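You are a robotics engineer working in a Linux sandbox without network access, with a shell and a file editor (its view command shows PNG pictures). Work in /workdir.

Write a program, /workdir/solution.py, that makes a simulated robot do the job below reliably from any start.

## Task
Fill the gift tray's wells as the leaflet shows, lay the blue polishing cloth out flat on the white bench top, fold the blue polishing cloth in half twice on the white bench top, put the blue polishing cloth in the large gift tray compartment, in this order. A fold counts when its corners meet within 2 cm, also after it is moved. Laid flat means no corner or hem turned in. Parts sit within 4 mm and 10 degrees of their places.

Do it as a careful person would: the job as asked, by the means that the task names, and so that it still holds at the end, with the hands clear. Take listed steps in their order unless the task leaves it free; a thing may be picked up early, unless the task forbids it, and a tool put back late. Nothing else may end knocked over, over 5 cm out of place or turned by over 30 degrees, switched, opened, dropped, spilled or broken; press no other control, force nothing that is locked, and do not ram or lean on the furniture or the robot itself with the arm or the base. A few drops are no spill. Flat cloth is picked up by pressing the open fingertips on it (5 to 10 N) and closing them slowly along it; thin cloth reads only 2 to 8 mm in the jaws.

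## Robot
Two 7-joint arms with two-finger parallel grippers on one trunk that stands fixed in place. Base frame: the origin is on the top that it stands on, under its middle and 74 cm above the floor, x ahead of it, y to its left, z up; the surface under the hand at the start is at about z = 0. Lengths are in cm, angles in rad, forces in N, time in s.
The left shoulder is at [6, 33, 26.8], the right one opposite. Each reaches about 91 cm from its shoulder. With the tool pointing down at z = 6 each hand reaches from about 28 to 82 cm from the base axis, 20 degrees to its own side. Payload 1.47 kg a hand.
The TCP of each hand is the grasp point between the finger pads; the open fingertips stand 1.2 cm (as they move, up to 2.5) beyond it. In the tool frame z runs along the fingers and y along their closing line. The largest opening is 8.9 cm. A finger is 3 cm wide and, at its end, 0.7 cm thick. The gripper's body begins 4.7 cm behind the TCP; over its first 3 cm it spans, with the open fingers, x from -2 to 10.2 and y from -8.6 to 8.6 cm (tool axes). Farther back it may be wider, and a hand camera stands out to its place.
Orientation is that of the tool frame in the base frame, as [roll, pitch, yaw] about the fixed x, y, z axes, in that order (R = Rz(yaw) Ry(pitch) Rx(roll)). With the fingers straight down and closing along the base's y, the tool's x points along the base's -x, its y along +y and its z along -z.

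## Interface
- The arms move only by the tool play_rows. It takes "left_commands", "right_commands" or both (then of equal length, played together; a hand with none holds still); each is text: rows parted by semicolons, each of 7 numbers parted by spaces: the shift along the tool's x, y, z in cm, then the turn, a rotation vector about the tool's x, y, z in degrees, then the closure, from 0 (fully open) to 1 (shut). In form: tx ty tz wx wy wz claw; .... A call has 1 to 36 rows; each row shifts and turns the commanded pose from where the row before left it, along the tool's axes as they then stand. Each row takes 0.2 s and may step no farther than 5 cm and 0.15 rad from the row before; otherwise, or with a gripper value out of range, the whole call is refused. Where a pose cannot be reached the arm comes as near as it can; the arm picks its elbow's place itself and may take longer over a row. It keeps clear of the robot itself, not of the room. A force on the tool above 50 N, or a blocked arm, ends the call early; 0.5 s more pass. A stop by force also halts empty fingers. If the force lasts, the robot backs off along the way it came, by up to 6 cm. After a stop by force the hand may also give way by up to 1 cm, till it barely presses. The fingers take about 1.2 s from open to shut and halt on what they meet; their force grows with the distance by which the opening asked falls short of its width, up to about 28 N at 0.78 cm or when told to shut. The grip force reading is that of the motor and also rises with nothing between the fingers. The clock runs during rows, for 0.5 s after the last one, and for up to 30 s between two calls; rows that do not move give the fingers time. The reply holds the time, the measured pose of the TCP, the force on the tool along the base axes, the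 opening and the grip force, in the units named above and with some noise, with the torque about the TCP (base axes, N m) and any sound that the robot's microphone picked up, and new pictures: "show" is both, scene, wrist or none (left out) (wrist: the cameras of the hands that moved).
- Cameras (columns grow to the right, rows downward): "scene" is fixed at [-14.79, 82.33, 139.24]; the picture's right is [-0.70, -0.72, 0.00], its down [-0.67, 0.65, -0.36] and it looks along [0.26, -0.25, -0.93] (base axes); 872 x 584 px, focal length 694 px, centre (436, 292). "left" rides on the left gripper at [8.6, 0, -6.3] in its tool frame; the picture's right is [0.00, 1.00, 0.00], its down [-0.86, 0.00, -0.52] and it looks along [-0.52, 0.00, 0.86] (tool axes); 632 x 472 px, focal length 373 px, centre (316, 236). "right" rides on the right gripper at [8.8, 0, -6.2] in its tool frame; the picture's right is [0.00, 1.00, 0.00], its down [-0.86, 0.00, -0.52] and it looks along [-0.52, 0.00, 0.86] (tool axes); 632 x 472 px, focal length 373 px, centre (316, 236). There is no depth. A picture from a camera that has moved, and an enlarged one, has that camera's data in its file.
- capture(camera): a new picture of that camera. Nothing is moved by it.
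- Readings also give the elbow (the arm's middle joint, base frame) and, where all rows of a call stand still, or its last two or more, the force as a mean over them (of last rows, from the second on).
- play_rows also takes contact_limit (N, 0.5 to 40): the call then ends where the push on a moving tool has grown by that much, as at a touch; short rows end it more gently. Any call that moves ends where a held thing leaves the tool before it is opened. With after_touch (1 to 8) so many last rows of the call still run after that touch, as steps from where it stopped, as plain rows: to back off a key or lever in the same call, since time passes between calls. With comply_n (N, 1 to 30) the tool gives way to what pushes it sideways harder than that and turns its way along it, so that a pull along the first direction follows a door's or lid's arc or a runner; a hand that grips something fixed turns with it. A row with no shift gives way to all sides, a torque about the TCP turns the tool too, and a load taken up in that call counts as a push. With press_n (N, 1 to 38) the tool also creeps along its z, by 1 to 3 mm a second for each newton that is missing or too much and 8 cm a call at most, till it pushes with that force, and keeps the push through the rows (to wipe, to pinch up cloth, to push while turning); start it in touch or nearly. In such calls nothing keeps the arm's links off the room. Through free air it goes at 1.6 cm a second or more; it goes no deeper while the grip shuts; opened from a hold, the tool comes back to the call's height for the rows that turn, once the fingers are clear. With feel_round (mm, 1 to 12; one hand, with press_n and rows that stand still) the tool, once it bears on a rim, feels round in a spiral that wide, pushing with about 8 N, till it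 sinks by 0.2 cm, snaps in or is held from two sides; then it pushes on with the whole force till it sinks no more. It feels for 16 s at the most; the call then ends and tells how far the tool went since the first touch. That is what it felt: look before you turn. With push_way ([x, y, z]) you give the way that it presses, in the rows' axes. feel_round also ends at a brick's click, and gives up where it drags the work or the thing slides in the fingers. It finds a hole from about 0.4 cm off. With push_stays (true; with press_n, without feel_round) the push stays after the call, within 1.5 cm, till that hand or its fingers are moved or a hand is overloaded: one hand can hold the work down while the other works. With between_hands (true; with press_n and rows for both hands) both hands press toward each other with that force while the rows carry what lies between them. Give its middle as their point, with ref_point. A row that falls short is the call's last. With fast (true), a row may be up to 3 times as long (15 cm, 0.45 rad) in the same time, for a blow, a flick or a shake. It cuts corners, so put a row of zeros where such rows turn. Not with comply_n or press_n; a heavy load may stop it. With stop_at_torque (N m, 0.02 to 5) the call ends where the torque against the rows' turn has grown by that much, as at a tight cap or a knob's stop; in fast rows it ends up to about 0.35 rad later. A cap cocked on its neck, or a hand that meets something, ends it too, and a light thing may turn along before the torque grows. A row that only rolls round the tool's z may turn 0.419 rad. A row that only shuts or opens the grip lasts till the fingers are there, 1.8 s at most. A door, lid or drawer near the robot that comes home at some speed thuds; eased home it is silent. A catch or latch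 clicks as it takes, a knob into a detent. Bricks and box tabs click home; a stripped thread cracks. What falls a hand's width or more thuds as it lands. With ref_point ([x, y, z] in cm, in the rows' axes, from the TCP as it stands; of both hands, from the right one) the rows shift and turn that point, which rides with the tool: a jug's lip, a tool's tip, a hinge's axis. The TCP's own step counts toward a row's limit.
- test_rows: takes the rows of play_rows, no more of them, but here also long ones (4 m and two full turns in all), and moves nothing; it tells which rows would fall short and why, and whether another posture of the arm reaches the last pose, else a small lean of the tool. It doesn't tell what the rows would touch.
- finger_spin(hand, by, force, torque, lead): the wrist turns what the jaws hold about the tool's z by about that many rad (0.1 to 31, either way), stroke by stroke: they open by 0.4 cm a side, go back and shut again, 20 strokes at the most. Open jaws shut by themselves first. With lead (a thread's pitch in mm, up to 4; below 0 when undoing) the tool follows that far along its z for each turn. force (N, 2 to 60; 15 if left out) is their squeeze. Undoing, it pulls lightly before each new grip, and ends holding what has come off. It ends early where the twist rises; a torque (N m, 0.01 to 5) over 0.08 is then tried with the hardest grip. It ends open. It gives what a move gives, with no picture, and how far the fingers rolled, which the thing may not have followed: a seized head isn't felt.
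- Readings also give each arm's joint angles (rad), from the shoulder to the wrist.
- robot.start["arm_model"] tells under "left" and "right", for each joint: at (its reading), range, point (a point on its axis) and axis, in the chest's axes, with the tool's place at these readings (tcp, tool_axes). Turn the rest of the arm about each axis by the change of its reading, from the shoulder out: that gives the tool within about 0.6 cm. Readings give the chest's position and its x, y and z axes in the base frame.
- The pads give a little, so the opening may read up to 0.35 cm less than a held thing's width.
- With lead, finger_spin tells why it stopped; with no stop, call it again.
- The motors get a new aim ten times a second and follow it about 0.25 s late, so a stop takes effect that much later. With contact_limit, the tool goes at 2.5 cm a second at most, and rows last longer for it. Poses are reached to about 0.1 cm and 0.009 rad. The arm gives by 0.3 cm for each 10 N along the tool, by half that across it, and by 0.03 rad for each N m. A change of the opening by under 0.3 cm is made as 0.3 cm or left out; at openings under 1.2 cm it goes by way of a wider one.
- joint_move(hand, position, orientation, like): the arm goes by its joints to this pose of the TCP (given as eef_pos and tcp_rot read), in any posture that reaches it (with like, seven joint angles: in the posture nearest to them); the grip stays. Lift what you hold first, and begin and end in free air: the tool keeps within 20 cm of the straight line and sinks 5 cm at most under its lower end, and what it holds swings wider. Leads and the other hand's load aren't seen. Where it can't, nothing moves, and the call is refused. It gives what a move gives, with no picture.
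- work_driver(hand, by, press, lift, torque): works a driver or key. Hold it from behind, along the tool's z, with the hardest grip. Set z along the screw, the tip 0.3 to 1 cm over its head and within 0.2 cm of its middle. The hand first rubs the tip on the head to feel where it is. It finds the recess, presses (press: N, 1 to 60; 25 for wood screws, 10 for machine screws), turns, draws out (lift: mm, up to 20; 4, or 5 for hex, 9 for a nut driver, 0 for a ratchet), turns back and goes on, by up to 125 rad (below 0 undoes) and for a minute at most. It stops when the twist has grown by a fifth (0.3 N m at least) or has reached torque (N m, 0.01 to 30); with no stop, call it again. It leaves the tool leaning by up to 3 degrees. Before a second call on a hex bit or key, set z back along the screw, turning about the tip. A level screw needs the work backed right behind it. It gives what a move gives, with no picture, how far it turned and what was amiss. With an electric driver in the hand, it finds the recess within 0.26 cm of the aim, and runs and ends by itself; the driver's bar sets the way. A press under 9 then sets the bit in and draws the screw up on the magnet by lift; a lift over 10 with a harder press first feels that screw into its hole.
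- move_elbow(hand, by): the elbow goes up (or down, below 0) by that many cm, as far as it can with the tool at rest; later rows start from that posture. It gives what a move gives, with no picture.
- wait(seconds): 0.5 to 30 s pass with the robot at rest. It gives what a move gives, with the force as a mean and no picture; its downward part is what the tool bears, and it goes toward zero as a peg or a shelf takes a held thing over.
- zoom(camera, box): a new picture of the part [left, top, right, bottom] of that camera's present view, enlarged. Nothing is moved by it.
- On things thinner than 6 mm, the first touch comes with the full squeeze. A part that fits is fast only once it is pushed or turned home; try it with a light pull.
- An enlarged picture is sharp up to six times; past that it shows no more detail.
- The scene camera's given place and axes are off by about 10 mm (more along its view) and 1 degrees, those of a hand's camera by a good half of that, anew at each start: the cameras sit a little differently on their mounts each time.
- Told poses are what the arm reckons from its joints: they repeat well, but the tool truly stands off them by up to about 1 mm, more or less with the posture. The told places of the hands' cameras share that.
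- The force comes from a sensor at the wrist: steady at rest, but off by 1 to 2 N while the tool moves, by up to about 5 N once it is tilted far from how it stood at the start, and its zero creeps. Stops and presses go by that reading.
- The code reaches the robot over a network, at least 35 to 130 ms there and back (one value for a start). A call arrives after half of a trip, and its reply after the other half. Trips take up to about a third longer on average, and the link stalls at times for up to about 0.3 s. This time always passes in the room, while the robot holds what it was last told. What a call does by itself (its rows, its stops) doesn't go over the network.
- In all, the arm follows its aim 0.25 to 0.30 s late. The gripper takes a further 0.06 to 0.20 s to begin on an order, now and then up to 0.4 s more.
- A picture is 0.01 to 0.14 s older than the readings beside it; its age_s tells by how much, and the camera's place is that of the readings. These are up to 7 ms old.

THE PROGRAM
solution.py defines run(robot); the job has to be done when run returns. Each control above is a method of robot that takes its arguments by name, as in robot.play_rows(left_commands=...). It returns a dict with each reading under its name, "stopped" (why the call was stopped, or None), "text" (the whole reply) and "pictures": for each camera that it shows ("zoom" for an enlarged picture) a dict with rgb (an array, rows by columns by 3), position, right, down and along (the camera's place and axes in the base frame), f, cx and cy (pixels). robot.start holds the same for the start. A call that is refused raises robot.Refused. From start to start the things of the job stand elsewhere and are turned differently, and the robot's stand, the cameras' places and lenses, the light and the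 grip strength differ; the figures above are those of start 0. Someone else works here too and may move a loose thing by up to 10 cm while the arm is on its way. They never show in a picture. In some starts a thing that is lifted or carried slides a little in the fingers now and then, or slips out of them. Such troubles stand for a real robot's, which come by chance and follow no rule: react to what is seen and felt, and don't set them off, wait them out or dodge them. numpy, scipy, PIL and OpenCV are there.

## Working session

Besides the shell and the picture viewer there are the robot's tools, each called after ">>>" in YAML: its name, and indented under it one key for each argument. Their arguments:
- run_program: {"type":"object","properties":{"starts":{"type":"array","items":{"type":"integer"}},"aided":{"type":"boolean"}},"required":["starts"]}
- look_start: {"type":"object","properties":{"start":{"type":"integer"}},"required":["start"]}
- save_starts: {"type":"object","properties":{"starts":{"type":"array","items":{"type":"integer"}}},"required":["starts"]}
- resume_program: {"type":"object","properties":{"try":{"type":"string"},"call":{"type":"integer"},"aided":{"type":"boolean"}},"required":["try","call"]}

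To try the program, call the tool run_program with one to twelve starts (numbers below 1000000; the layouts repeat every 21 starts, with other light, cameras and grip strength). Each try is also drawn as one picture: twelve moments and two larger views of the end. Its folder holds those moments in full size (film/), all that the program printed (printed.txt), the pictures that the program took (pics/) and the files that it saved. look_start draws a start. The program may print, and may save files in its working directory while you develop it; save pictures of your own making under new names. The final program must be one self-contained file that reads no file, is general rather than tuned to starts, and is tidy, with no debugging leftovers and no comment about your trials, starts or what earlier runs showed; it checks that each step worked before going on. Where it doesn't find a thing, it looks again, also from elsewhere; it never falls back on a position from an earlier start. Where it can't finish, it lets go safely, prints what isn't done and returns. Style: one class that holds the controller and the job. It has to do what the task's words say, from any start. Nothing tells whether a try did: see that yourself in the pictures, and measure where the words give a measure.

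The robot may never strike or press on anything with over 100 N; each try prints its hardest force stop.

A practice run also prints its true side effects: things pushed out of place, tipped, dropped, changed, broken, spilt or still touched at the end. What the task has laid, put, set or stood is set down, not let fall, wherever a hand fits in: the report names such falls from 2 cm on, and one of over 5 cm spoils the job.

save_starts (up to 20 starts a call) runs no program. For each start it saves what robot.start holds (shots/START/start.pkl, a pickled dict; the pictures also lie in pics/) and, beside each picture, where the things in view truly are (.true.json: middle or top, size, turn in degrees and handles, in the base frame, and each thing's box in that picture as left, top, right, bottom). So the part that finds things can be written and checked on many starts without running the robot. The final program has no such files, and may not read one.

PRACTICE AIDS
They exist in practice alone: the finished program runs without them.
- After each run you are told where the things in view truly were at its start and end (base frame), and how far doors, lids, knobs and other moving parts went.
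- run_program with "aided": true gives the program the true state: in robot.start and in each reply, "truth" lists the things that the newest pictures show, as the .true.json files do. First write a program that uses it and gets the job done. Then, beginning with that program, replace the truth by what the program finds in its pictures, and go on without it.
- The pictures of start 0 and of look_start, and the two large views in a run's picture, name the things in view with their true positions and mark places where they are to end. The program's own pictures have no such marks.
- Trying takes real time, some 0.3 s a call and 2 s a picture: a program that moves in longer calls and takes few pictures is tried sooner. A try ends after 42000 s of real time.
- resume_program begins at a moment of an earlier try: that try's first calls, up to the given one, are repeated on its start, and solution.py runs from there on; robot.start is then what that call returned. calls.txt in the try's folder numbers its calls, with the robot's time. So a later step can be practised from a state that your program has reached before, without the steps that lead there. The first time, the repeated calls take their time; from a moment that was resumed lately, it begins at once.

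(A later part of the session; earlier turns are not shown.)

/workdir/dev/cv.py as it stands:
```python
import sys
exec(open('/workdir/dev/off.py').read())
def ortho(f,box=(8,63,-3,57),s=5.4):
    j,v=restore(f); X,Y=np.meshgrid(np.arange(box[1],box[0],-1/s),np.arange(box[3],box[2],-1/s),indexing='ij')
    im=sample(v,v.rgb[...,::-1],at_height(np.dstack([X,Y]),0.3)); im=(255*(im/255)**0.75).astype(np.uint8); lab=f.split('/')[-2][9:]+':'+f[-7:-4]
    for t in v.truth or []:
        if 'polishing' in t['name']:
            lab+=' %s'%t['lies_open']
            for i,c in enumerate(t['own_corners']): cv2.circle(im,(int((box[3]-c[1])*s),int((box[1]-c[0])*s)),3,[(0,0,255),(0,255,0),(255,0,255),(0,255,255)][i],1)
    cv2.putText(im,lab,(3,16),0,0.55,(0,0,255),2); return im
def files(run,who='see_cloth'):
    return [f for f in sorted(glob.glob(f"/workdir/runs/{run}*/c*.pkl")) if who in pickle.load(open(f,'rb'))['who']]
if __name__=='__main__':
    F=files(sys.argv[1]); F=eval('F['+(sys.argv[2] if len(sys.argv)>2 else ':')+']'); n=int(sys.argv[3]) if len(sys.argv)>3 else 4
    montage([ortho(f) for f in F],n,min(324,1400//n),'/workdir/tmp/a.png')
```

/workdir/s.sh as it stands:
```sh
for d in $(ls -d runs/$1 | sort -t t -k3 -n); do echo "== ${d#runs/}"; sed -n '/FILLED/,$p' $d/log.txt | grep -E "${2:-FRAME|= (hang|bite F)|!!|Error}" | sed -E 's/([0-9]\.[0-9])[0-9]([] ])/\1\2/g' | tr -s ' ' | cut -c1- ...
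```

>>> run_program:
  starts: [0,1,3,4,5,6,7,14]
  aided: true

```text
start 0: the program ran to its end; ended at 964 s after 475 calls; force stops 0; side effects: none; picture: runs/077_start0/film.png
truly, at the start (base frame, cm): gift tray middle [23.1, 80.3, 1.1], turned -88.0 degrees; napkin ring middle [45.9, 43.6, 1.4], turned -110.0 degrees; thimble middle [36.8, 26.2, 1.4], turned -66.0 degrees; napkin ring middle [30.1, 62.7, 1.4], turned -126.0 degrees; pill pot middle [29.4, 32.3, 1.6], turned -116.0 degrees; polish phial middle [34.5, 46.4, 2.6], turned -54.0 degrees; brooch mount middle [10.3, 95.4, 1.3], turned -62.0 degrees; blue polishing cloth middle [19.5, 44.7, 1.6], its own corners [[13.7, 49.4, 0.1], [9.6, 43.4, 1.0], [29.2, 41.0, 0.1], [22.7, 53.4, 0.1]], 26% lying open; white bench top top [29.6, 19.2, 0.0], turned -90.0 degrees; large gift tray compartment top [16.8, 80.1, 0.4], turned -88.0 degrees; yellow t-shirt middle [19.9, -7.1, 3.2], its own corners (two of the hem, then the upper outer ends) [[12.0, -7.5, 0.1], [19.2, -6.7, 0.1], [24.8, -16.9, 0.1], [14.4, 0.6, 0.1]], the middle of its top edge [28.3, -9.3, 0.5], 20% lying open
truly, at the end (base frame, cm): gift tray middle [23.1, 80.3, 1.1], turned -88.0 degrees; napkin ring middle [30.0, 74.2, 1.9], turned -109.0 degrees; thimble middle [29.7, 80.6, 1.9], turned -70.0 degrees; napkin ring middle [29.5, 87.0, 1.9], turned -141.0 degrees; pill pot middle [35.5, 87.2, 2.1], turned -116.0 degrees; polish phial middle [35.8, 80.7, 3.1], turned -54.0 degrees; brooch mount middle [36.0, 74.4, 1.8], turned -89.0 degrees; blue polishing cloth middle [15.4, 80.4, 0.9], its own corners [[22.3, 87.3, 0.6], [21.7, 87.4, 0.6], [21.6, 87.1, 1.4], [22.0, 86.3, 1.6]], 26% lying open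; large gift tray compartment top [16.9, 80.1, 0.4], turned -88.0 degrees; yellow t-shirt middle [19.9, -7.1, 3.2], its own corners (two of the hem, then the upper outer ends) [[12.0, -7.5, 0.1], [19.2, -6.7, 0.1], [24.8, -16.9, 0.1], [14.4, 0.6, 0.1]], the middle of its top edge [28.3, -9.3, 0.5], 20% lying open; leaflet middle [52.0, 72.0, 13.3], turned -88.0 degrees
DONE

start 1: the program ran to its end; ended at 1088 s after 483 calls; force stops 0; side effects: none; picture: runs/077_start1/film.png
truly, at the start (base frame, cm): gift tray middle [14.2, 76.0, 1.1], turned -89.0 degrees; napkin ring middle [31.1, 48.4, 1.4], turned -72.0 degrees; thimble middle [28.2, 27.5, 1.4], turned -91.0 degrees; napkin ring middle [27.9, 58.0, 1.4], turned -84.0 degrees; pill pot middle [35.2, 41.5, 1.6], turned -100.0 degrees; polish phial middle [37.7, 49.7, 2.6], turned -80.0 degrees; brooch mount middle [17.9, 93.6, 1.3], turned -98.0 degrees; blue polishing cloth middle [19.5, 44.7, 1.6], its own corners [[13.6, 49.4, 0.1], [9.6, 43.4, 1.0], [29.2, 41.0, 0.1], [22.7, 53.4, 0.1]], 26% lying open; white bench top top [29.6, 19.2, 0.0], turned -90.0 degrees; large gift tray compartment top [8.0, 75.9, 0.4], turned -89.0 degrees; yellow t-shirt middle [19.9, -7.1, 3.2], its own corners (two of the hem, then the upper outer ends) [[12.0, -7.5, 0.1], [19.2, -6.7, 0.1], [24.8, -16.9, 0.1], [14.4, 0.6, 0.1]], the middle of its top edge [28.3, -9.3, 0.5], 20% lying open
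truly, at the end (base frame, cm): gift tray middle [14.2, 76.0, 1.1], turned -89.0 degrees; napkin ring middle [20.8, 82.5, 1.9], turned -73.0 degrees; blue polishing cloth middle [37.7, 25.5, 0.2], its own corners [[44.2, 6.9, 1.6], [18.8, 18.9, 0.5], [31.1, 44.9, 0.1], [55.6, 31.6, 1.7]], 96% lying open; white bench top top [29.6, 19.2, 0.0], turned -90.0 degrees; large gift tray compartment top [8.0, 75.9, 0.4], turned -89.0 degrees; yellow t-shirt middle [19.9, -7.1, 3.2], its own corners (two of the hem, then the upper outer ends) [[12.0, -7.5, 0.1], [19.2, -6.7, 0.1], [24.8, -16.9, 0.1], [14.4, 0.6, 0.1]], the middle of its top edge [28.3, -9.3, 0.5], 20% lying open; leaflet middle [52.2, 75.8, 13.3], turned -93.0 degrees
FAIL RuntimeError("the cloth couldn't be laid flat")

start 3: the program ran to its end; ended at 638 s after 337 calls; force stops 0; side effects: none; picture: runs/077_start3/film.png
truly, at the start (base frame, cm): gift tray middle [24.7, 80.4, 1.1], turned -92.0 degrees; napkin ring middle [38.3, 51.7, 1.4], turned -97.0 degrees; thimble middle [38.3, 28.3, 1.4], turned -91.0 degrees; napkin ring middle [34.8, 64.2, 1.4], turned -72.0 degrees; pill pot middle [27.7, 32.5, 1.6], turned -110.0 degrees; polish phial middle [28.1, 52.6, 2.6], turned -91.0 degrees; brooch mount middle [4.1, 95.1, 1.3], turned -110.0 degrees; blue polishing cloth middle [19.5, 44.7, 1.6], its own corners [[13.6, 49.4, 0.1], [9.6, 43.4, 1.0], [29.2, 41.0, 0.1], [22.7, 53.4, 0.1]], 26% lying open; white bench top top [29.6, 19.2, 0.0], turned -90.0 degrees; large gift tray compartment top [18.5, 80.6, 0.4], turned -92.0 degrees; yellow t-shirt middle [19.9, -7.1, 3.2], its own corners (two of the hem, then the upper outer ends) [[12.0, -7.5, 0.1], [19.2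, -6.7, 0.1], [24.8, -16.9, 0.1], [14.4, 0.6, 0.1]], the middle of its top edge [28.3, -9.3, 0.5], 20% lying open
truly, at the end (base frame, cm): gift tray middle [24.8, 80.4, 1.1], turned -92.0 degrees; napkin ring middle [31.1, 73.8, 1.9], turned -127.0 degrees; thimble middle [31.3, 80.1, 1.9], turned -106.0 degrees; napkin ring middle [31.6, 86.6, 1.9], turned -87.0 degrees; pill pot middle [37.7, 86.4, 2.1], turned -95.0 degrees; polish phial middle [37.4, 80.0, 3.1], turned -90.0 degrees; brooch mount middle [37.3, 73.6, 1.8], turned -92.0 degrees; blue polishing cloth middle [17.3, 81.1, 0.9], its own corners [[24.0, 88.0, 0.6], [23.9, 88.0, 0.6], [23.7, 87.7, 1.7], [24.5, 87.2, 1.2]], 25% lying open; large gift tray compartment top [18.5, 80.6, 0.4], turned -92.0 degrees; yellow t-shirt middle [19.9, -7.1, 3.2], its own corners (two of the hem, then the upper outer ends) [[12.0, -7.5, 0.1], [19.2, -6.7, 0.1], [24.8, -16.9, 0.1], [14.4, 0.6, 0.1]], the middle of its top edge [28.3, -9.3, 0.5], 20% lying open; leaflet middle [53.0, 70.0, 13.3], turned -90.0 degrees
DONE

start 4: the program ran to its end; ended at 1018 s after 464 calls; force stops 0; side effects: polishing cloth is still touched; picture: runs/077_start4/film.png
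truly, at the start (base frame, cm): gift tray middle [17.0, 79.8, 1.1], turned -86.0 degrees; napkin ring middle [31.5, 54.1, 1.4], turned -62.0 degrees; thimble middle [26.7, 22.9, 1.4], turned -83.0 degrees; napkin ring middle [27.5, 64.3, 1.4], turned -63.0 degrees; pill pot middle [44.6, 34.2, 1.6], turned -109.0 degrees; polish phial middle [37.8, 55.9, 2.6], turned -105.0 degrees; brooch mount middle [9.8, 95.5, 1.3], turned -82.0 degrees; blue polishing cloth middle [19.5, 44.7, 1.6], its own corners [[13.7, 49.4, 0.1], [9.6, 43.4, 1.0], [29.2, 41.0, 0.1], [22.7, 53.4, 0.1]], 26% lying open; white bench top top [29.6, 19.2, 0.0], turned -90.0 degrees; large gift tray compartment top [10.7, 79.3, 0.4], turned -86.0 degrees; yellow t-shirt middle [19.9, -7.1, 3.2], its own corners (two of the hem, then the upper outer ends) [[12.0, -7.5, 0.1], [19.2, -6.7, 0.1], [24.8, -16.9, 0.1], [14.4, 0.6, 0.1]], the middle of its top edge [28.3, -9.3, 0.5], 20% lying open
truly, at the end (base frame, cm): gift tray middle [17.0, 79.8, 1.1], turned -86.0 degrees; napkin ring middle [24.1, 73.9, 1.9], turned -78.0 degrees; thimble middle [23.5, 80.3, 1.9], turned 7.0 degrees; napkin ring middle [23.1, 86.7, 1.9], turned -78.0 degrees; pill pot middle [29.0, 87.1, 2.1], turned 54.0 degrees; blue polishing cloth middle [34.8, 27.0, 0.7], its own corners [[34.5, 43.6, 0.1], [17.4, 22.5, 0.1], [37.4, 11.5, 5.4], [48.0, 30.5, 2.1]], 80% lying open; white bench top top [29.6, 19.2, 0.0], turned -90.0 degrees; large gift tray compartment top [10.7, 79.3, 0.4], turned -86.0 degrees; yellow t-shirt middle [19.9, -7.1, 3.2], its own corners (two of the hem, then the upper outer ends) [[12.0, -7.5, 0.1], [19.2, -6.7, 0.1], [24.8, -16.9, 0.1], [14.4, 0.6, 0.1]], the middle of its top edge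 [28.3, -9.3, 0.5], 20% lying open; leaflet middle [52.6, 62.2, 13.3], turned -88.0 degrees
FAIL RuntimeError("the cloth couldn't be laid flat")

start 5: the program ran to its end; ended at 791 s after 398 calls; force stops 0; side effects: none; picture: runs/077_start5/film.png
truly, at the start (base frame, cm): gift tray middle [13.6, 73.7, 1.1], turned -96.0 degrees; napkin ring middle [33.0, 42.6, 1.4], turned -74.0 degrees; thimble middle [39.7, 36.6, 1.4], turned -113.0 degrees; napkin ring middle [36.8, 64.6, 1.4], turned -93.0 degrees; pill pot middle [42.6, 31.7, 1.6], turned -91.0 degrees; polish phial middle [36.3, 50.4, 2.6], turned -119.0 degrees; brooch mount middle [20.8, 93.0, 1.3], turned -80.0 degrees; blue polishing cloth middle [19.5, 44.7, 1.6], its own corners [[13.7, 49.4, 0.1], [9.6, 43.4, 1.0], [29.2, 41.0, 0.1], [22.7, 53.4, 0.1]], 26% lying open; white bench top top [29.6, 19.2, 0.0], turned -90.0 degrees; large gift tray compartment top [7.4, 74.4, 0.4], turned -96.0 degrees; yellow t-shirt middle [19.9, -7.1, 3.2], its own corners (two of the hem, then the upper outer ends) [[12.0, -7.5, 0.1], [19.2, -6.7, 0.1], [24.8, -16.9, 0.1], [14.4, 0.6, 0.1]], the middle of its top edge [28.3, -9.3, 0.5], 20% lying open
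truly, at the end (base frame, cm): gift tray middle [13.6, 73.7, 1.1], turned -96.0 degrees; napkin ring middle [21.0, 79.3, 1.9], turned -72.0 degrees; thimble middle [20.2, 73.0, 1.9], turned -127.0 degrees; napkin ring middle [19.6, 66.6, 1.9], turned -92.0 degrees; pill pot middle [27.1, 78.6, 2.1], turned 134.0 degrees; polish phial middle [26.3, 72.3, 3.1], turned -119.0 degrees; brooch mount middle [25.5, 65.9, 1.8], turned -96.0 degrees; blue polishing cloth middle [5.8, 74.7, 0.8], its own corners [[13.4, 81.0, 0.6], [12.9, 80.5, 0.6], [12.6, 80.5, 1.2], [13.8, 80.3, 1.1]], 26% lying open; white bench top top [29.6, 19.2, 0.0], turned -90.0 degrees; large gift tray compartment top [7.4, 74.4, 0.4], turned -96.0 degrees; yellow t-shirt middle [19.9, -7.1, 3.2], its own corners (two of the hem, then the upper outer ends) [[12.0, -7.5, 0.1], [19.2, -6.7, 0.1], [24.8, -16.9, 0.1], [14.4, 0.6, 0.1]], the middle of its top edge [28.3, -9.3, 0.5], 20% lying open; leaflet middle [50.5, 73.5, 13.3], turned -90.0 degrees
DONE

start 6: the program ran to its end; ended at 618 s after 330 calls; force stops 0; side effects: none; picture: runs/077_start6/film.png
truly, at the start (base frame, cm): gift tray middle [14.4, 67.2, 1.1], turned -78.0 degrees; napkin ring middle [37.0, 52.8, 1.4], turned -93.0 degrees; thimble middle [31.0, 26.9, 1.4], turned -69.0 degrees; napkin ring middle [36.8, 63.3, 1.4], turned -87.0 degrees; pill pot middle [43.8, 41.3, 1.6], turned -58.0 degrees; polish phial middle [31.4, 50.9, 2.6], turned -102.0 degrees; brooch mount middle [2.7, 91.4, 1.3], turned -71.0 degrees; blue polishing cloth middle [19.5, 44.7, 1.6], its own corners [[13.6, 49.4, 0.1], [9.6, 43.4, 1.0], [29.2, 41.0, 0.1], [22.7, 53.4, 0.1]], 26% lying open; white bench top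 top [29.6, 19.2, 0.0], turned -90.0 degrees; large gift tray compartment top [8.3, 65.9, 0.4], turned -78.0 degrees; yellow t-shirt middle [19.9, -7.1, 3.2], its own corners (two of the hem, then the upper outer ends) [[12.0, -7.5, 0.1], [19.2, -6.7, 0.1], [24.8, -16.9, 0.1], [14.4, 0.6, 0.1]], the middle of its top edge [28.3, -9.3, 0.5], 20% lying open; leaflet middle [51.3, 68.9, 13.3], turned -90.0 degrees
truly, at the end (base frame, cm): gift tray middle [14.4, 67.2, 1.1], turned -78.0 degrees; napkin ring middle [19.5, 74.8, 1.9], turned -93.0 degrees; thimble middle [20.8, 68.6, 1.9], turned -69.0 degrees; napkin ring middle [22.2, 62.3, 1.9], turned -87.0 degrees; pill pot middle [25.6, 76.1, 2.1], turned -118.0 degrees; polish phial middle [26.9, 69.8, 3.1], turned -102.0 degrees; brooch mount middle [28.2, 63.6, 1.8], turned -78.0 degrees; blue polishing cloth middle [-0.1, 47.2, 0.6], its own corners [[7.1, 53.1, 0.6], [2.8, 51.9, 0.8], [5.6, 54.5, 0.3], [7.4, 53.1, 0.1]], 24% lying open; white bench top top [29.6, 19.2, 0.0], turned -90.0 degrees; large gift tray compartment top [8.3, 65.9, 0.4], turned -78.0 degrees; yellow t-shirt middle [19.9, -7.1, 3.2], its own corners (two of the hem, then the upper outer ends) [[12.0, -7.5, 0.1], [19.2, -6.7, 0.1], [24.8, -16.9, 0.1], [14.4, 0.6, 0.1]], the middle of its top edge [28.3, -9.3, 0.5], 20% lying open; leaflet middle [51.3, 68.9, 13.3], turned -90.0 degrees
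FAIL RuntimeError("the cloth isn't folded neatly")

start 7: the program ran to its end; ended at 771 s after 391 calls; force stops 0; side effects: none; picture: runs/077_start7/film.png
truly, at the start (base frame, cm): gift tray middle [20.7, 79.8, 1.1], turned -89.0 degrees; napkin ring middle [35.0, 50.7, 1.4], turned -63.0 degrees; thimble middle [33.5, 27.1, 1.4], turned -67.0 degrees; napkin ring middle [31.0, 58.5, 1.4], turned -74.0 degrees; pill pot middle [44.1, 35.2, 1.6], turned -71.0 degrees; polish phial middle [38.5, 59.9, 2.6], turned -85.0 degrees; brooch mount middle [5.3, 96.3, 1.3], turned -58.0 degrees; blue polishing cloth middle [19.5, 44.7, 1.6], its own corners [[13.7, 49.4, 0.1], [9.6, 43.4, 1.0], [29.2, 41.0, 0.1], [22.7, 53.4, 0.1]], 26% lying open; white bench top top [29.6, 19.2, 0.0], turned -90.0 degrees; large gift tray compartment top [14.4, 79.7, 0.4], turned -89.0 degrees; yellow t-shirt middle [19.9, -7.1, 3.2], its own corners (two of the hem, then the upper outer ends) [[12.0, -7.5, 0.1], [19.2, -6.7, 0.1], [24.8, -16.9, 0.1], [14.4, 0.6, 0.1]], the middle of its top edge [28.3, -9.3, 0.5], 20% lying open
truly, at the end (base frame, cm): gift tray middle [20.7, 79.7, 1.1], turned -89.0 degrees; napkin ring middle [27.1, 86.3, 1.9], turned -78.0 degrees; thimble middle [27.3, 79.8, 1.9], turned -69.0 degrees; napkin ring middle [27.4, 73.4, 1.9], turned -88.0 degrees; pill pot middle [33.3, 86.4, 2.1], turned -161.0 degrees; polish phial middle [33.4, 80.0, 3.1], turned -85.0 degrees; brooch mount middle [33.5, 73.5, 1.8], turned -89.0 degrees; blue polishing cloth middle [12.9, 79.7, 0.8], its own corners [[19.8, 86.4, 0.7], [18.9, 85.1, 0.8], [20.3, 86.1, 1.5], [19.9, 86.5, 0.6]], 26% lying open; white bench top top [29.6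, 19.2, 0.0], turned -90.0 degrees; large gift tray compartment top [14.4, 79.6, 0.4], turned -89.0 degrees; yellow t-shirt middle [19.9, -7.1, 3.2], its own corners (two of the hem, then the upper outer ends) [[12.0, -7.5, 0.1], [19.2, -6.7, 0.1], [24.8, -16.9, 0.1], [14.4, 0.6, 0.1]], the middle of its top edge [28.3, -9.3, 0.5], 20% lying open; leaflet middle [52.7, 68.6, 13.3], turned -90.0 degrees
DONE

start 14: the program ran to its end; ended at 739 s after 377 calls; force stops 0; side effects: none; picture: runs/077_start14/film.png
truly, at the start (base frame, cm): gift tray middle [14.9, 71.1, 1.1], turned -92.0 degrees; napkin ring middle [36.1, 49.4, 1.4], turned -109.0 degrees; thimble middle [30.4, 24.3, 1.4], turned -89.0 degrees; napkin ring middle [36.3, 67.4, 1.4], turned -83.0 degrees; pill pot middle [30.4, 31.7, 1.6], turned -124.0 degrees; polish phial middle [35.7, 58.0, 2.6], turned -80.0 degrees; brooch mount middle [3.9, 86.7, 1.3], turned -104.0 degrees; blue polishing cloth middle [19.5, 44.7, 1.6], its own corners [[13.7, 49.4, 0.1], [9.6, 43.4, 1.0], [29.2, 41.0, 0.1], [22.7, 53.4, 0.1]], 26% lying open; white bench top top [29.6, 19.2, 0.0], turned -90.0 degrees; large gift tray compartment top [8.7, 71.3, 0.4], turned -92.0 degrees; yellow t-shirt middle [19.9, -7.1, 3.2], its own corners (two of the hem, then the upper outer ends) [[12.0, -7.5, 0.1], [19.2, -6.7, 0.1], [24.8, -16.9, 0.1], [14.4, 0.6, 0.1]], the middle of its top edge [28.3, -9.3, 0.5], 20% lying open
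truly, at the end (base frame, cm): gift tray middle [15.0, 71.1, 1.1], turned -92.0 degrees; napkin ring middle [21.4, 64.4, 1.9], turned -124.0 degrees; thimble middle [21.6, 70.7, 1.9], turned -104.0 degrees; napkin ring middle [21.8, 77.2, 1.9], turned -103.0 degrees; pill pot middle [27.9, 77.0, 2.1], turned 114.0 degrees; polish phial middle [27.7, 70.6, 3.1], turned -81.0 degrees; brooch mount middle [27.5, 64.3, 1.8], turned -92.0 degrees; blue polishing cloth middle [7.2, 71.6, 1.0], its own corners [[14.2, 78.3, 0.6], [14.4, 78.6, 0.6], [13.7, 78.6, 1.0], [13.0, 77.8, 0.6]], 24% lying open; white bench top top [29.6, 19.2, 0.0], turned -90.0 degrees; large gift tray compartment top [8.8, 71.3, 0.4], turned -92.0 degrees; yellow t-shirt middle [19.9, -7.1, 3.2], its own corners (two of the hem, then the upper outer ends) [[12.0, -7.5, 0.1], [19.2, -6.7, 0.1], [24.8, -16.9, 0.1], [14.4, 0.6, 0.1]], the middle of its top edge [28.3, -9.3, 0.5], 20% lying open; leaflet middle [51.6, 63.0, 13.3], turned -90.0 degrees
DONE
```

View /workdir/runs/077_start0/film.png

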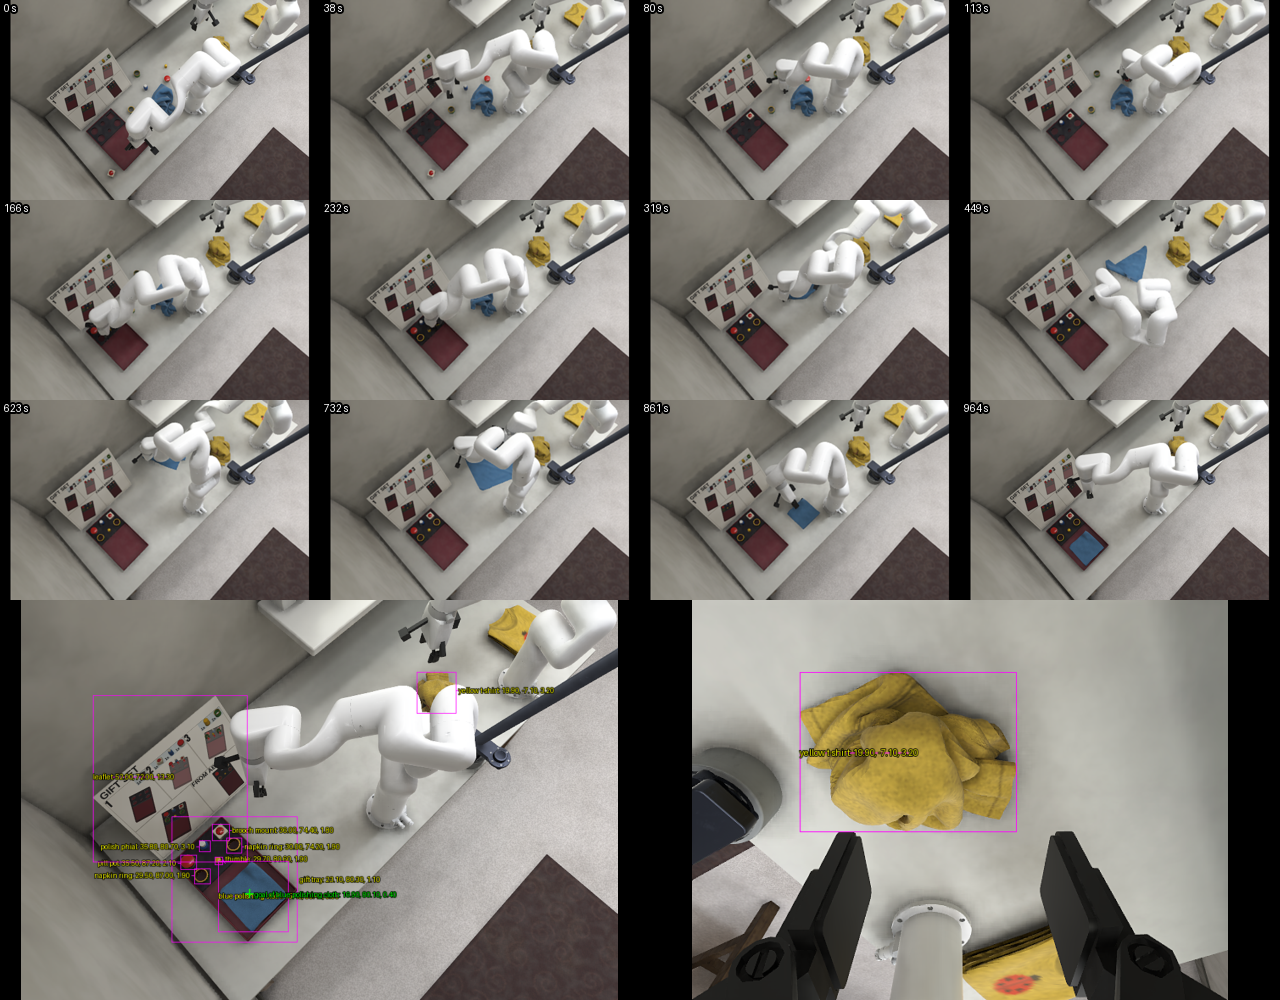

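```bash
cd /workdir && sh s.sh '077_*'; cat dev/cw.py dev/cr.py dev/cc.py
```

```text
== 077_start0
FRAME area 0.2 mid [19.4 45.3] h -11 sides [22.1 25.0 5.7 15.3] skew 9.5 stray 4.5 ang [167, 86, 67, 66]
 !! right hand OOR: row 14 (row 14: the arm would meet the other arm; short by 1.3 cm and 0.0 rad)
FRAME area 0.5 mid [29.2 39.0] h 0 sides [24.8 20.5 31.9 10.0] skew 3.0 stray 2.7 ang [175, 98, 90, 116]
 !! right hand OOR: row 8 (row 8: the arm would meet the other arm; short by 1.4 cm and 0.035 rad)
 = hang 25.4 
FRAME area 0.5 mid [42.2 20.0] h -21 sides [30.5 12.9 37.6 11.4] skew 0.8 stray 5.2 ang [113, 108, 90, 93]
 = hang 25.4 
FRAME area 0.4 mid [36.9 26.5] h -57 sides [34.6 31.1 25.4 1.2] skew 9.3 stray 6.0 ang [87, 65, 91, 133]
FRAME area 0.1 mid [18.6 18.4] h -29 sides [ 9.5 14.8 7.5 14.5] skew 1.2 stray 1.8 ang [119, 119, 150, 148]
FRAME area 0.2 mid [30.6 43.5] h 7 sides [26.0 3.5 18.3 16.4] skew 6.7 stray 3.1 ang [107, 56, 132, 92]
 = hang 28.8 
 = hang 20.3 
FRAME area 0.9 mid [36.1 24.9] h -21 sides [29.1 22.7 29.3 29.9] skew 3.0 stray 1.5 ang [113, 117, 123, 104]
 = hang 24.0 
FRAME area 1.0 mid [34.7 22.5 ] h -20 sides [28.9 28.7 28.9 28.4] skew 0.1 stray 0.9 ang [108, 111, 73, 112]
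FRAME area 0.5 mid [41.3 20.0] h -111 sides [14.2 29.6 14.2 28.9 ] skew 0.8 stray 0.7 ang [98, 89, 92, 125]
 !! left hand OOR: row 26 (row 26: joint 1 at its end (1 is at the shoulder); short by 1.2 cm and 0.0 rad)
FRAME area 0.5 mid [22.6 47.0] h -17 sides [14.3 28.9 14.0 29.3] skew 0.5 stray 0.7 ang [103, 81, 82, 118]
FRAME area 0.5 mid [ 7.5 50.3] h 0 sides [14.1 29.0 14.2 28.9 ] skew 0.4 stray 0.7 ang [103, 90, 87, 133]
FRAME area 0.2 mid [14.9 50.0] h 2 sides [14.6 14.7 14.7 14.4] skew 0.5 stray 0.3 ang [98, 94, 90, 94]
FRAME area 0.2 mid [-0.0 50.0] h -0 sides [14.5 14.7 14.8 14.3] skew 0.1 stray 0.4 ang [98, 98, 90, 90]
FRAME area 0.2 mid [15.0 79.8] h -0 sides [15.1 15.3 14.9 15.3] skew 0.1 stray 0.6 ang [111, 98, 94, 94]
== 077_start1
FRAME area 0.2 mid [19.7 45. ] h -12 sides [22.3 25.2 5.5 15.2] skew 9.6 stray 4.9 ang [167, 86, 70, 72]
 = hang 28.8 
FRAME area 0.4 mid [34.2 25.9] h 28 sides [17.9 36.7 4.8 30.1] skew 10.3 stray 3.3 ang [126, 124, 120, 91]
 = hang 28.6 
 = hang 21.2 
 !! the right forearm leant on something, up to 33 N
FRAME area 0.5 mid [34.3 26.2] h -20 sides [22.6 23.1 13.6 30.8] skew 0.8 stray 2.6 ang [116, 60, 117, 94]
 = hang 28.7 
 !! stopped in row 14 (right hand): the held thing left the tool; the commanded pose is now the measured one
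FRAME area 0.2 mid [30.2 38.6] h 8 sides [ 7.1 22.8 7.5 20.4] skew 3.0 stray 6.2 ang [172, 82, 99, 102]
 = hang 28.8 
 = hang 22.6 
FRAME area 0.4 mid [38.3 29.8] h -61 sides [15.6 34.7 6.3 28.6] skew 5.2 stray 7.8 ang [169, 22, 81, 66]
 = hang 29.0 
 = hang 25.5 
FRAME area 0.9 mid [36.7 25.8] h -27 sides [27.1 23.5 29.1 28.8] skew 0.9 stray 2.0 ang [93, 73, 107, 86]
 = hang 25.2 
FRAME area 1.0 mid [34.2 24.7] h -23 sides [29.2 27.7 28.8 29.0] skew 0.4 stray 2.9 ang [111, 101, 112, 143]
 = hang 25.6 
FRAME area 1.0 mid [36.5 25.3] h -31 sides [28.6 28.9 28.9 28.1] skew 2.5 stray 1.1 ang [96, 64, 110, 107]
 = hang 25.2 
FRAME area 1.0 mid [34.3 25.5 ] h -24 sides [29.4 27.5 28.7 29.1 ] skew 0.2 stray 3.0 ang [92, 107, 94, 143]
 = hang 24.0 
 raise RuntimeError("the cloth couldn't be laid flat")
RuntimeError: the cloth couldn't be laid flat
== 077_start3
FRAME area 0.2 mid [19.5 45.4] h -12 sides [22.1 25.4 5.6 15.2] skew 9.7 stray 4.8 ang [163, 86, 70, 79]
 = hang 28.5 
 = hang 24.0 
FRAME area 0.5 mid [39.8 21.2] h 6 sides [29.6 8.4 29.7 22.5] skew 5.4 stray 2.4 ang [138, 137, 107, 86]
 = hang 24.1 
FRAME area 1.0 mid [33.8 25.0] h -23 sides [29.0 29.0 28.9 28.6] skew 0.3 stray 1.2 ang [111, 99, 94, 146]
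FRAME area 0.5 mid [40.3 22.2] h -114 sides [14.3 29.5 14.3 29.0] skew 0.1 stray 0.8 ang [99, 80, 92, 108]
FRAME area 0.5 mid [20.5 49.3 ] h -9 sides [14.7 28.8 14.1 29.2] skew 0.2 stray 0.8 ang [94, 82, 87, 120]
FRAME area 0.5 mid [ 7.7 50.2] h 1 sides [14.6 29.6 14.1 28.9] skew 0.4 stray 0.8 ang [98, 90, 86, 126]
FRAME area 0.2 mid [15.2 50.2] h 2 sides [14.6 14.5 14.9 14.5] skew 0.2 stray 0.2 ang [94, 94, 90, 90]
FRAME area 0.2 mid [ 0.0 50.1] h 1 sides [14.6 14.6 15.1 14.3] skew 0.2 stray 0.4 ang [90, 90, 90, 90]
FRAME area 0.2 mid [16.8 80.5] h -1 sides [15.2 15.0 15.2 15.4] skew 0.1 stray 0.7 ang [107, 90, 82, 90]
== 077_start4
FRAME area 0.2 mid [19.6 44.9] h -13 sides [22.8 25.9 5.6 14.9] skew 10.3 stray 5.5 ang [159, 78, 66, 75]
FRAME area 0.2 mid [24.1 41.9] h -63 sides [10.7 11.4 18.6 14.8] skew 4.8 stray 2.5 ang [93, 101, 111, 99]
 = bite False 
FRAME area 0.2 mid [26.5 46.9] h -11 sides [12.3 12.5 15.8 12.5] skew 2.9 stray 1.9 ang [146, 95, 85, 131]
FRAME area 0.1 mid [27.4 45.0] h -26 sides [17.2 8.0 15.9 10.5] skew 2.7 stray 2.3 ang [160, 105, 94, 141]
 = hang 21.7 
 = hang 21.6 
 !! the right forearm leant on something, up to 36 N
 !! stopped in row 8 (right hand): the arm was blocked; the commanded pose is now the measured one
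FRAME area 0.6 mid [34.1 25.2] h -22 sides [24.0 27.8 15.5 25.3] skew 5.1 stray 1.5 ang [55, 101, 88, 138]
 = hang 28.9 
 = hang 25.4 
FRAME area 0.6 mid [38.5 26.7] h -30 sides [25.8 19.7 23.7 23.6] skew 5.2 stray 2.2 ang [94, 56, 98, 71]
 = hang 25.6 
FRAME area 0.8 mid [35.7 21.9] h -15 sides [28.7 22.8 29.4 25.8] skew 4.3 stray 2.4 ang [82, 87, 103, 123]
 = hang 24.0 
FRAME area 0.9 mid [36.4 24.7] h -29 sides [28.6 28.7 28.5 25.9] skew 0.1 stray 1.7 ang [103, 78, 88, 100]
 = hang 25.4 
FRAME area 1.0 mid [34.6 25.5] h -27 sides [28.9 28.3 28.7 28.3] skew 0.9 stray 2.4 ang [103, 99, 82, 108]
 !! right hand OOR: row 5 (row 5: the arm would meet the robot's body; short by 0.3 cm and 0.0 rad)
 = hang 24.0 
 !! the right forearm leant on something, up to 53 N
 !! stopped in row 18 (right hand): the arm was blocked (forearm on something outside); the commanded pose is now the measured one
 raise RuntimeError("the cloth couldn't be laid flat")
RuntimeError: the cloth couldn't be laid flat
== 077_start5
FRAME area 0.2 mid [19.7 44.9] h -11 sides [21.6 24.6 5.8 15.1] skew 9.2 stray 4.4 ang [176, 86, 63, 72]
 = hang 28.7 
 = hang 22.7 
FRAME area 0.7 mid [37.9 27.6] h -19 sides [24.5 23.8 23.2 29.0] skew 1.9 stray 3.4 ang [105, 51, 166, 86]
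 = hang 19.1 
FRAME area 0.8 mid [34.8 20.2] h -26 sides [27.3 28.0 23.4 28.7 ] skew 3.3 stray 2.3 ang [108, 98, 62, 98]
 = hang 21.2 
FRAME area 0.8 mid [33.8 24.8] h -34 sides [22.1 30.2 30.2 24.0] skew 2.5 stray 1.8 ang [123, 112, 99, 105]
 !! right hand OOR: row 6 (row 6: the arm would meet the robot's body; short by 0.6 cm and 0.035 rad)
 !! right hand OOR: row 1 (row 1: the arm would meet the robot's body; short by 0.6 cm and 0.035 rad)
 = hang 24.0 
FRAME area 1.0 mid [34.9 22.7 ] h -22 sides [28.9 28.5 28.7 28.2] skew 0.9 stray 0.9 ang [106, 112, 102, 129]
FRAME area 0.5 mid [41.9 19.6 ] h -109 sides [14.1 29.5 14.5 28.8] skew 0.5 stray 0.5 ang [115, 93, 84, 107]
FRAME area 0.5 mid [20.4 48.4] h -11 sides [14.4 29.0 14.1 29.3] skew 0.1 stray 1.0 ang [110, 86, 98, 120]
FRAME area 0.5 mid [ 7.7 49.6] h -2 sides [14.5 29.3 14.2 28.9] skew 0.1 stray 0.8 ang [107, 90, 98, 111]
FRAME area 0.5 mid [ 7.4 49.9] h -2 sides [14.3 28.3 14.3 29.1] skew 0.7 stray 0.9 ang [109, 90, 124, 99]
FRAME area 0.2 mid [14.8 49.5] h -0 sides [15.3 14.7 14.4 14.2] skew 0.5 stray 0.7 ang [107, 82, 90, 98]
FRAME area 0.2 mid [-0.0 50.2] h 1 sides [15.2 14.6 14.4 14.3 ] skew 0.5 stray 0.8 ang [111, 90, 90, 94]
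FRAME area 0.2 mid [ 5.5 74.1] h -8 sides [14.9 15.0 14.7 15.3] skew 0.4 stray 0.6 ang [98, 86, 86, 103]
== 077_start6
FRAME area 0.2 mid [19.7 44.7] h -11 sides [23.3 25.6 5.1 15.1] skew 10.1 stray 5.5 ang [125, 86, 66, 69]
 = bite False 
 = hang 28.9 
 = hang 22.8 
 !! the right forearm leant on something, up to 19 N
FRAME area 0.5 mid [38.0 23.2] h -11 sides [24.3 15.0 27.3 22.2] skew 0.6 stray 2.4 ang [130, 118, 103, 91]
 = hang 22.8 
FRAME area 1.0 mid [34.8 22.9] h -20 sides [29.0 28.5 28.3 28.2] skew 0.3 stray 1.2 ang [83, 114, 97, 75]
FRAME area 0.4 mid [42.3 19.6] h -105 sides [12.6 27.5 14.4 29.3] skew 3.0 stray 1.1 ang [118, 70, 90, 91]
FRAME area 0.4 mid [20.3 45.3] h -12 sides [13.1 27.3 14.4 29.4] skew 1.4 stray 1.0 ang [102, 73, 95, 90]
FRAME area 0.4 mid [ 7.1 46.7] h 1 sides [13.2 26.7 14.3 29.1] skew 0.7 stray 0.8 ang [103, 82, 107, 90]
FRAME area 0.2 mid [14.2 46.3] h 1 sides [14.5 14.3 15.2 14.2] skew 0.8 stray 0.8 ang [127, 86, 93, 90]
FRAME area 0.2 mid [-0.2 47.5] h -7 sides [15.5 14.9 11.2 14.3] skew 0.9 stray 1.5 ang [129, 94, 111, 86]
 raise RuntimeError("the cloth isn't folded neatly")
RuntimeError: the cloth isn't folded neatly
== 077_start7
FRAME area 0.2 mid [19.7 44.4] h -12 sides [23.3 25.9 5.6 15.2 ] skew 10.5 stray 6.1 ang [128, 94, 73, 90]
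 = hang 28.8 
 = hang 23.4 
FRAME area 0.8 mid [35.5 25.1 ] h -17 sides [23.1 23.1 29.7 26.6] skew 0.2 stray 2.1 ang [108, 81, 86, 94]
 = hang 25.5 
FRAME area 0.9 mid [34.6 24.7] h -24 sides [29.5 25.1 28.2 25.9] skew 0.6 stray 0.6 ang [81, 81, 75, 105]
 = hang 25.3 
FRAME area 0.9 mid [35.0 24.8] h -24 sides [29.1 27.7 29.0 26.2] skew 0.7 stray 0.6 ang [102, 103, 89, 90]
 = hang 25.5 
FRAME area 1.0 mid [36.5 23.9] h -26 sides [29.0 28.7 29.1 28.8] skew 0.6 stray 1.2 ang [94, 90, 88, 125]
FRAME area 0.5 mid [43.3 20.5] h -114 sides [14.4 29.4 14.2 28.1] skew 0.6 stray 0.5 ang [84, 89, 96, 103]
FRAME area 0.5 mid [20.5 48.8] h -13 sides [14.2 28.6 14.2 29.0] skew 0.4 stray 0.6 ang [96, 91, 91, 107]
FRAME area 0.5 mid [ 7.5 50.1] h 1 sides [14.2 29.0 14.2 28.7] skew 0.2 stray 0.5 ang [90, 90, 98, 119]
FRAME area 0.4 mid [ 7.3 50.2] h 1 sides [14.1 28.1 14.2 28.0] skew 0.0 stray 0.8 ang [90, 94, 106, 126]
FRAME area 0.2 mid [14.4 50.1] h 3 sides [14.4 14.6 14.5 14.4 ] skew 0.3 stray 0.4 ang [94, 90, 90, 90]
FRAME area 0.2 mid [ 0.1 50.3] h -0 sides [14.3 14.5 14.5 14.1] skew 0.1 stray 0.4 ang [90, 94, 86, 94]
FRAME area 0.2 mid [12.7 79.2] h -1 sides [14.5 15.1 14.8 15.1] skew 0.2 stray 0.6 ang [110, 90, 78, 90]
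== 077_start14
FRAME area 0.2 mid [19.7 44.7] h -12 sides [23.2 25.6 5.3 15.1] skew 10.1 stray 5.5 ang [158, 82, 66, 66]
 = hang 28.9 
 = hang 24.4 
FRAME area 0.7 mid [36.7 24.5 ] h -13 sides [21.7 22.3 26.3 26.9] skew 0.2 stray 3.1 ang [88, 96, 94, 92]
 = hang 25.4 
FRAME area 1.0 mid [34.9 22.2] h -24 sides [28.9 28.6 28.7 28.2] skew 0.7 stray 1.0 ang [103, 114, 82, 88]
FRAME area 0.5 mid [41.8 18.8] h -110 sides [14.2 28.4 14. 29.3] skew 1.7 stray 1.4 ang [93, 82, 94, 115]
FRAME area 0.4 mid [20.3 48.3] h -14 sides [14.4 27.0 13.6 29.8 ] skew 0.0 stray 1.2 ang [108, 81, 82, 127]
FRAME area 0.5 mid [ 7.5 50.8] h 4 sides [14.1 28.2 14.1 28.8] skew 1.3 stray 0.7 ang [106, 82, 94, 94]
FRAME area 0.5 mid [ 7.4 50.7] h 4 sides [14.0 28.8 14.3 28.1] skew 1.8 stray 1.0 ang [103, 90, 94, 85]
FRAME area 0.4 mid [ 7.4 50.8] h 3 sides [14.1 28.4 14.1 27.7] skew 0.9 stray 1.1 ang [106, 94, 116, 85]
FRAME area 0.2 mid [14.9 51.1] h 7 sides [14.3 14.8 14.4 14.5] skew 0.7 stray 0.6 ang [102, 94, 77, 98]
FRAME area 0.2 mid [ 0.0 50.1] h -0 sides [14.3 14.8 14.5 14.5] skew 0.0 stray 0.6 ang [102, 90, 86, 102]
FRAME area 0.2 mid [ 7.2 71.1 ] h 0 sides [14.9 15.1 13.9 14.9] skew 0.3 stray 0.5 ang [98, 86, 74, 106]
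import sys
exec(open('/workdir/dev/cv.py').read().split("if __name__")[0])
rows=[]; sl=sys.argv[2] if len(sys.argv)>2 else ':6'; w=int(sys.argv[3]) if len(sys.argv)>3 else 230
for d in sorted(glob.glob(f'/workdir/runs/{sys.argv[1]}'),key=lambda d:int(d.split('start')[-1])):
    F=eval("files(d.split('/')[-1]+'/')["+sl+"]") if 0 else eval("[f for f in sorted(glob.glob(d+'/c*.pkl')) if 'see_cloth' in pickle.load(open(f,'rb'))['who']]["+sl+"]")
    rows.append([cv2.resize(ortho(f),(w,w*11//12),interpolation=cv2.INTER_AREA) for f in F])
n=max(map(len,rows)); blank=np.zeros((w*11//12,w,3),np.uint8)
cv2.imwrite('/workdir/tmp/a.png',np.vstack([np.hstack(r+[blank]*(n-len(r))) for r in rows]))
import sys
exec(open('/workdir/dev/off.py').read())
F=sorted(glob.glob(f'/workdir/runs/{sys.argv[1]}*/c*.pkl')); F=eval(sys.argv[2]) if len(sys.argv)>2 else F; n=int(sys.argv[3]) if len(sys.argv)>3 else 4; h=int(sys.argv[4]) if len(sys.argv)>4 else 170
ims=[]
for f in F:
    p=load(f); im=p['rgb'][...,::-1]
    if h and p['cam']!='scene': im=im[max(0,290-int(h*0.8)):290+int(h*0.5),316-h:316+h]
    im=(255*(im/255.)**0.7).astype(np.uint8).copy(); cv2.putText(im,f.split('/')[-2][9:]+':'+f[-7:-4]+p['cam'][0],(3,20),0,0.6,(0,0,255),2); ims.append(im)
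montage(ims,n,min(340,1400//n),'/workdir/tmp/a.png')
import sys
exec(open('/workdir/dev/off.py').read())
rows=[]; sl=sys.argv[2]; w=int(sys.argv[3]) if len(sys.argv)>3 else 160; who=sys.argv[4] if len(sys.argv)>4 else 'see_cloth'
for d in sorted(glob.glob(f'/workdir/runs/{sys.argv[1]}'),key=lambda d:int(d.split('start')[-1])):
    F=eval("[f for f in sorted(glob.glob(d+'/c*.pkl')) if who in pickle.load(open(f,'rb'))['who']]["+sl+"]"); row=[]
    for f in F:
        j,v=restore(f); C=np.array([t for t in v.truth if 'polishing' in t['name']][0]['own_corners'])
        order=[np.argmax(C[:,:2]@toward(LANE[2]+a)) for a in (45,-45,-135,135)]
        for i in order:
            c=C[i]; m=np.linspace(4,-4,w); X,Y=np.meshgrid(c[0]+m,c[1]+m,indexing='ij')
            im=sample(v,v.rgb[...,::-1],at_height(np.dstack([X,Y]),0.2)); im=(255*(im/255)**0.75).astype(np.uint8)
            q=to_level(v,to_pixels(v,c[None]),0.2)[0]; cv2.circle(im,(int(w/2-(q[1]-c[1])*w/8),int(w/2-(q[0]-c[0])*w/8)),2,(0,0,255),1)
            cv2.putText(im,'%s:%s c%d z%.1f'%(d.split('start')[-1],f[-7:-4],i,c[2]),(2,12),0,0.45,(0,0,255),1); im[:,-1]=0; im[-1]=0; row.append(im)
    rows.append(row)
n=max(map(len,rows)); blank=np.zeros((w,w,3),np.uint8)
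cv2.imwrite('/workdir/tmp/a.png',np.vstack([np.hstack(r+[blank]*(n-len(r))) for r in rows]))
```

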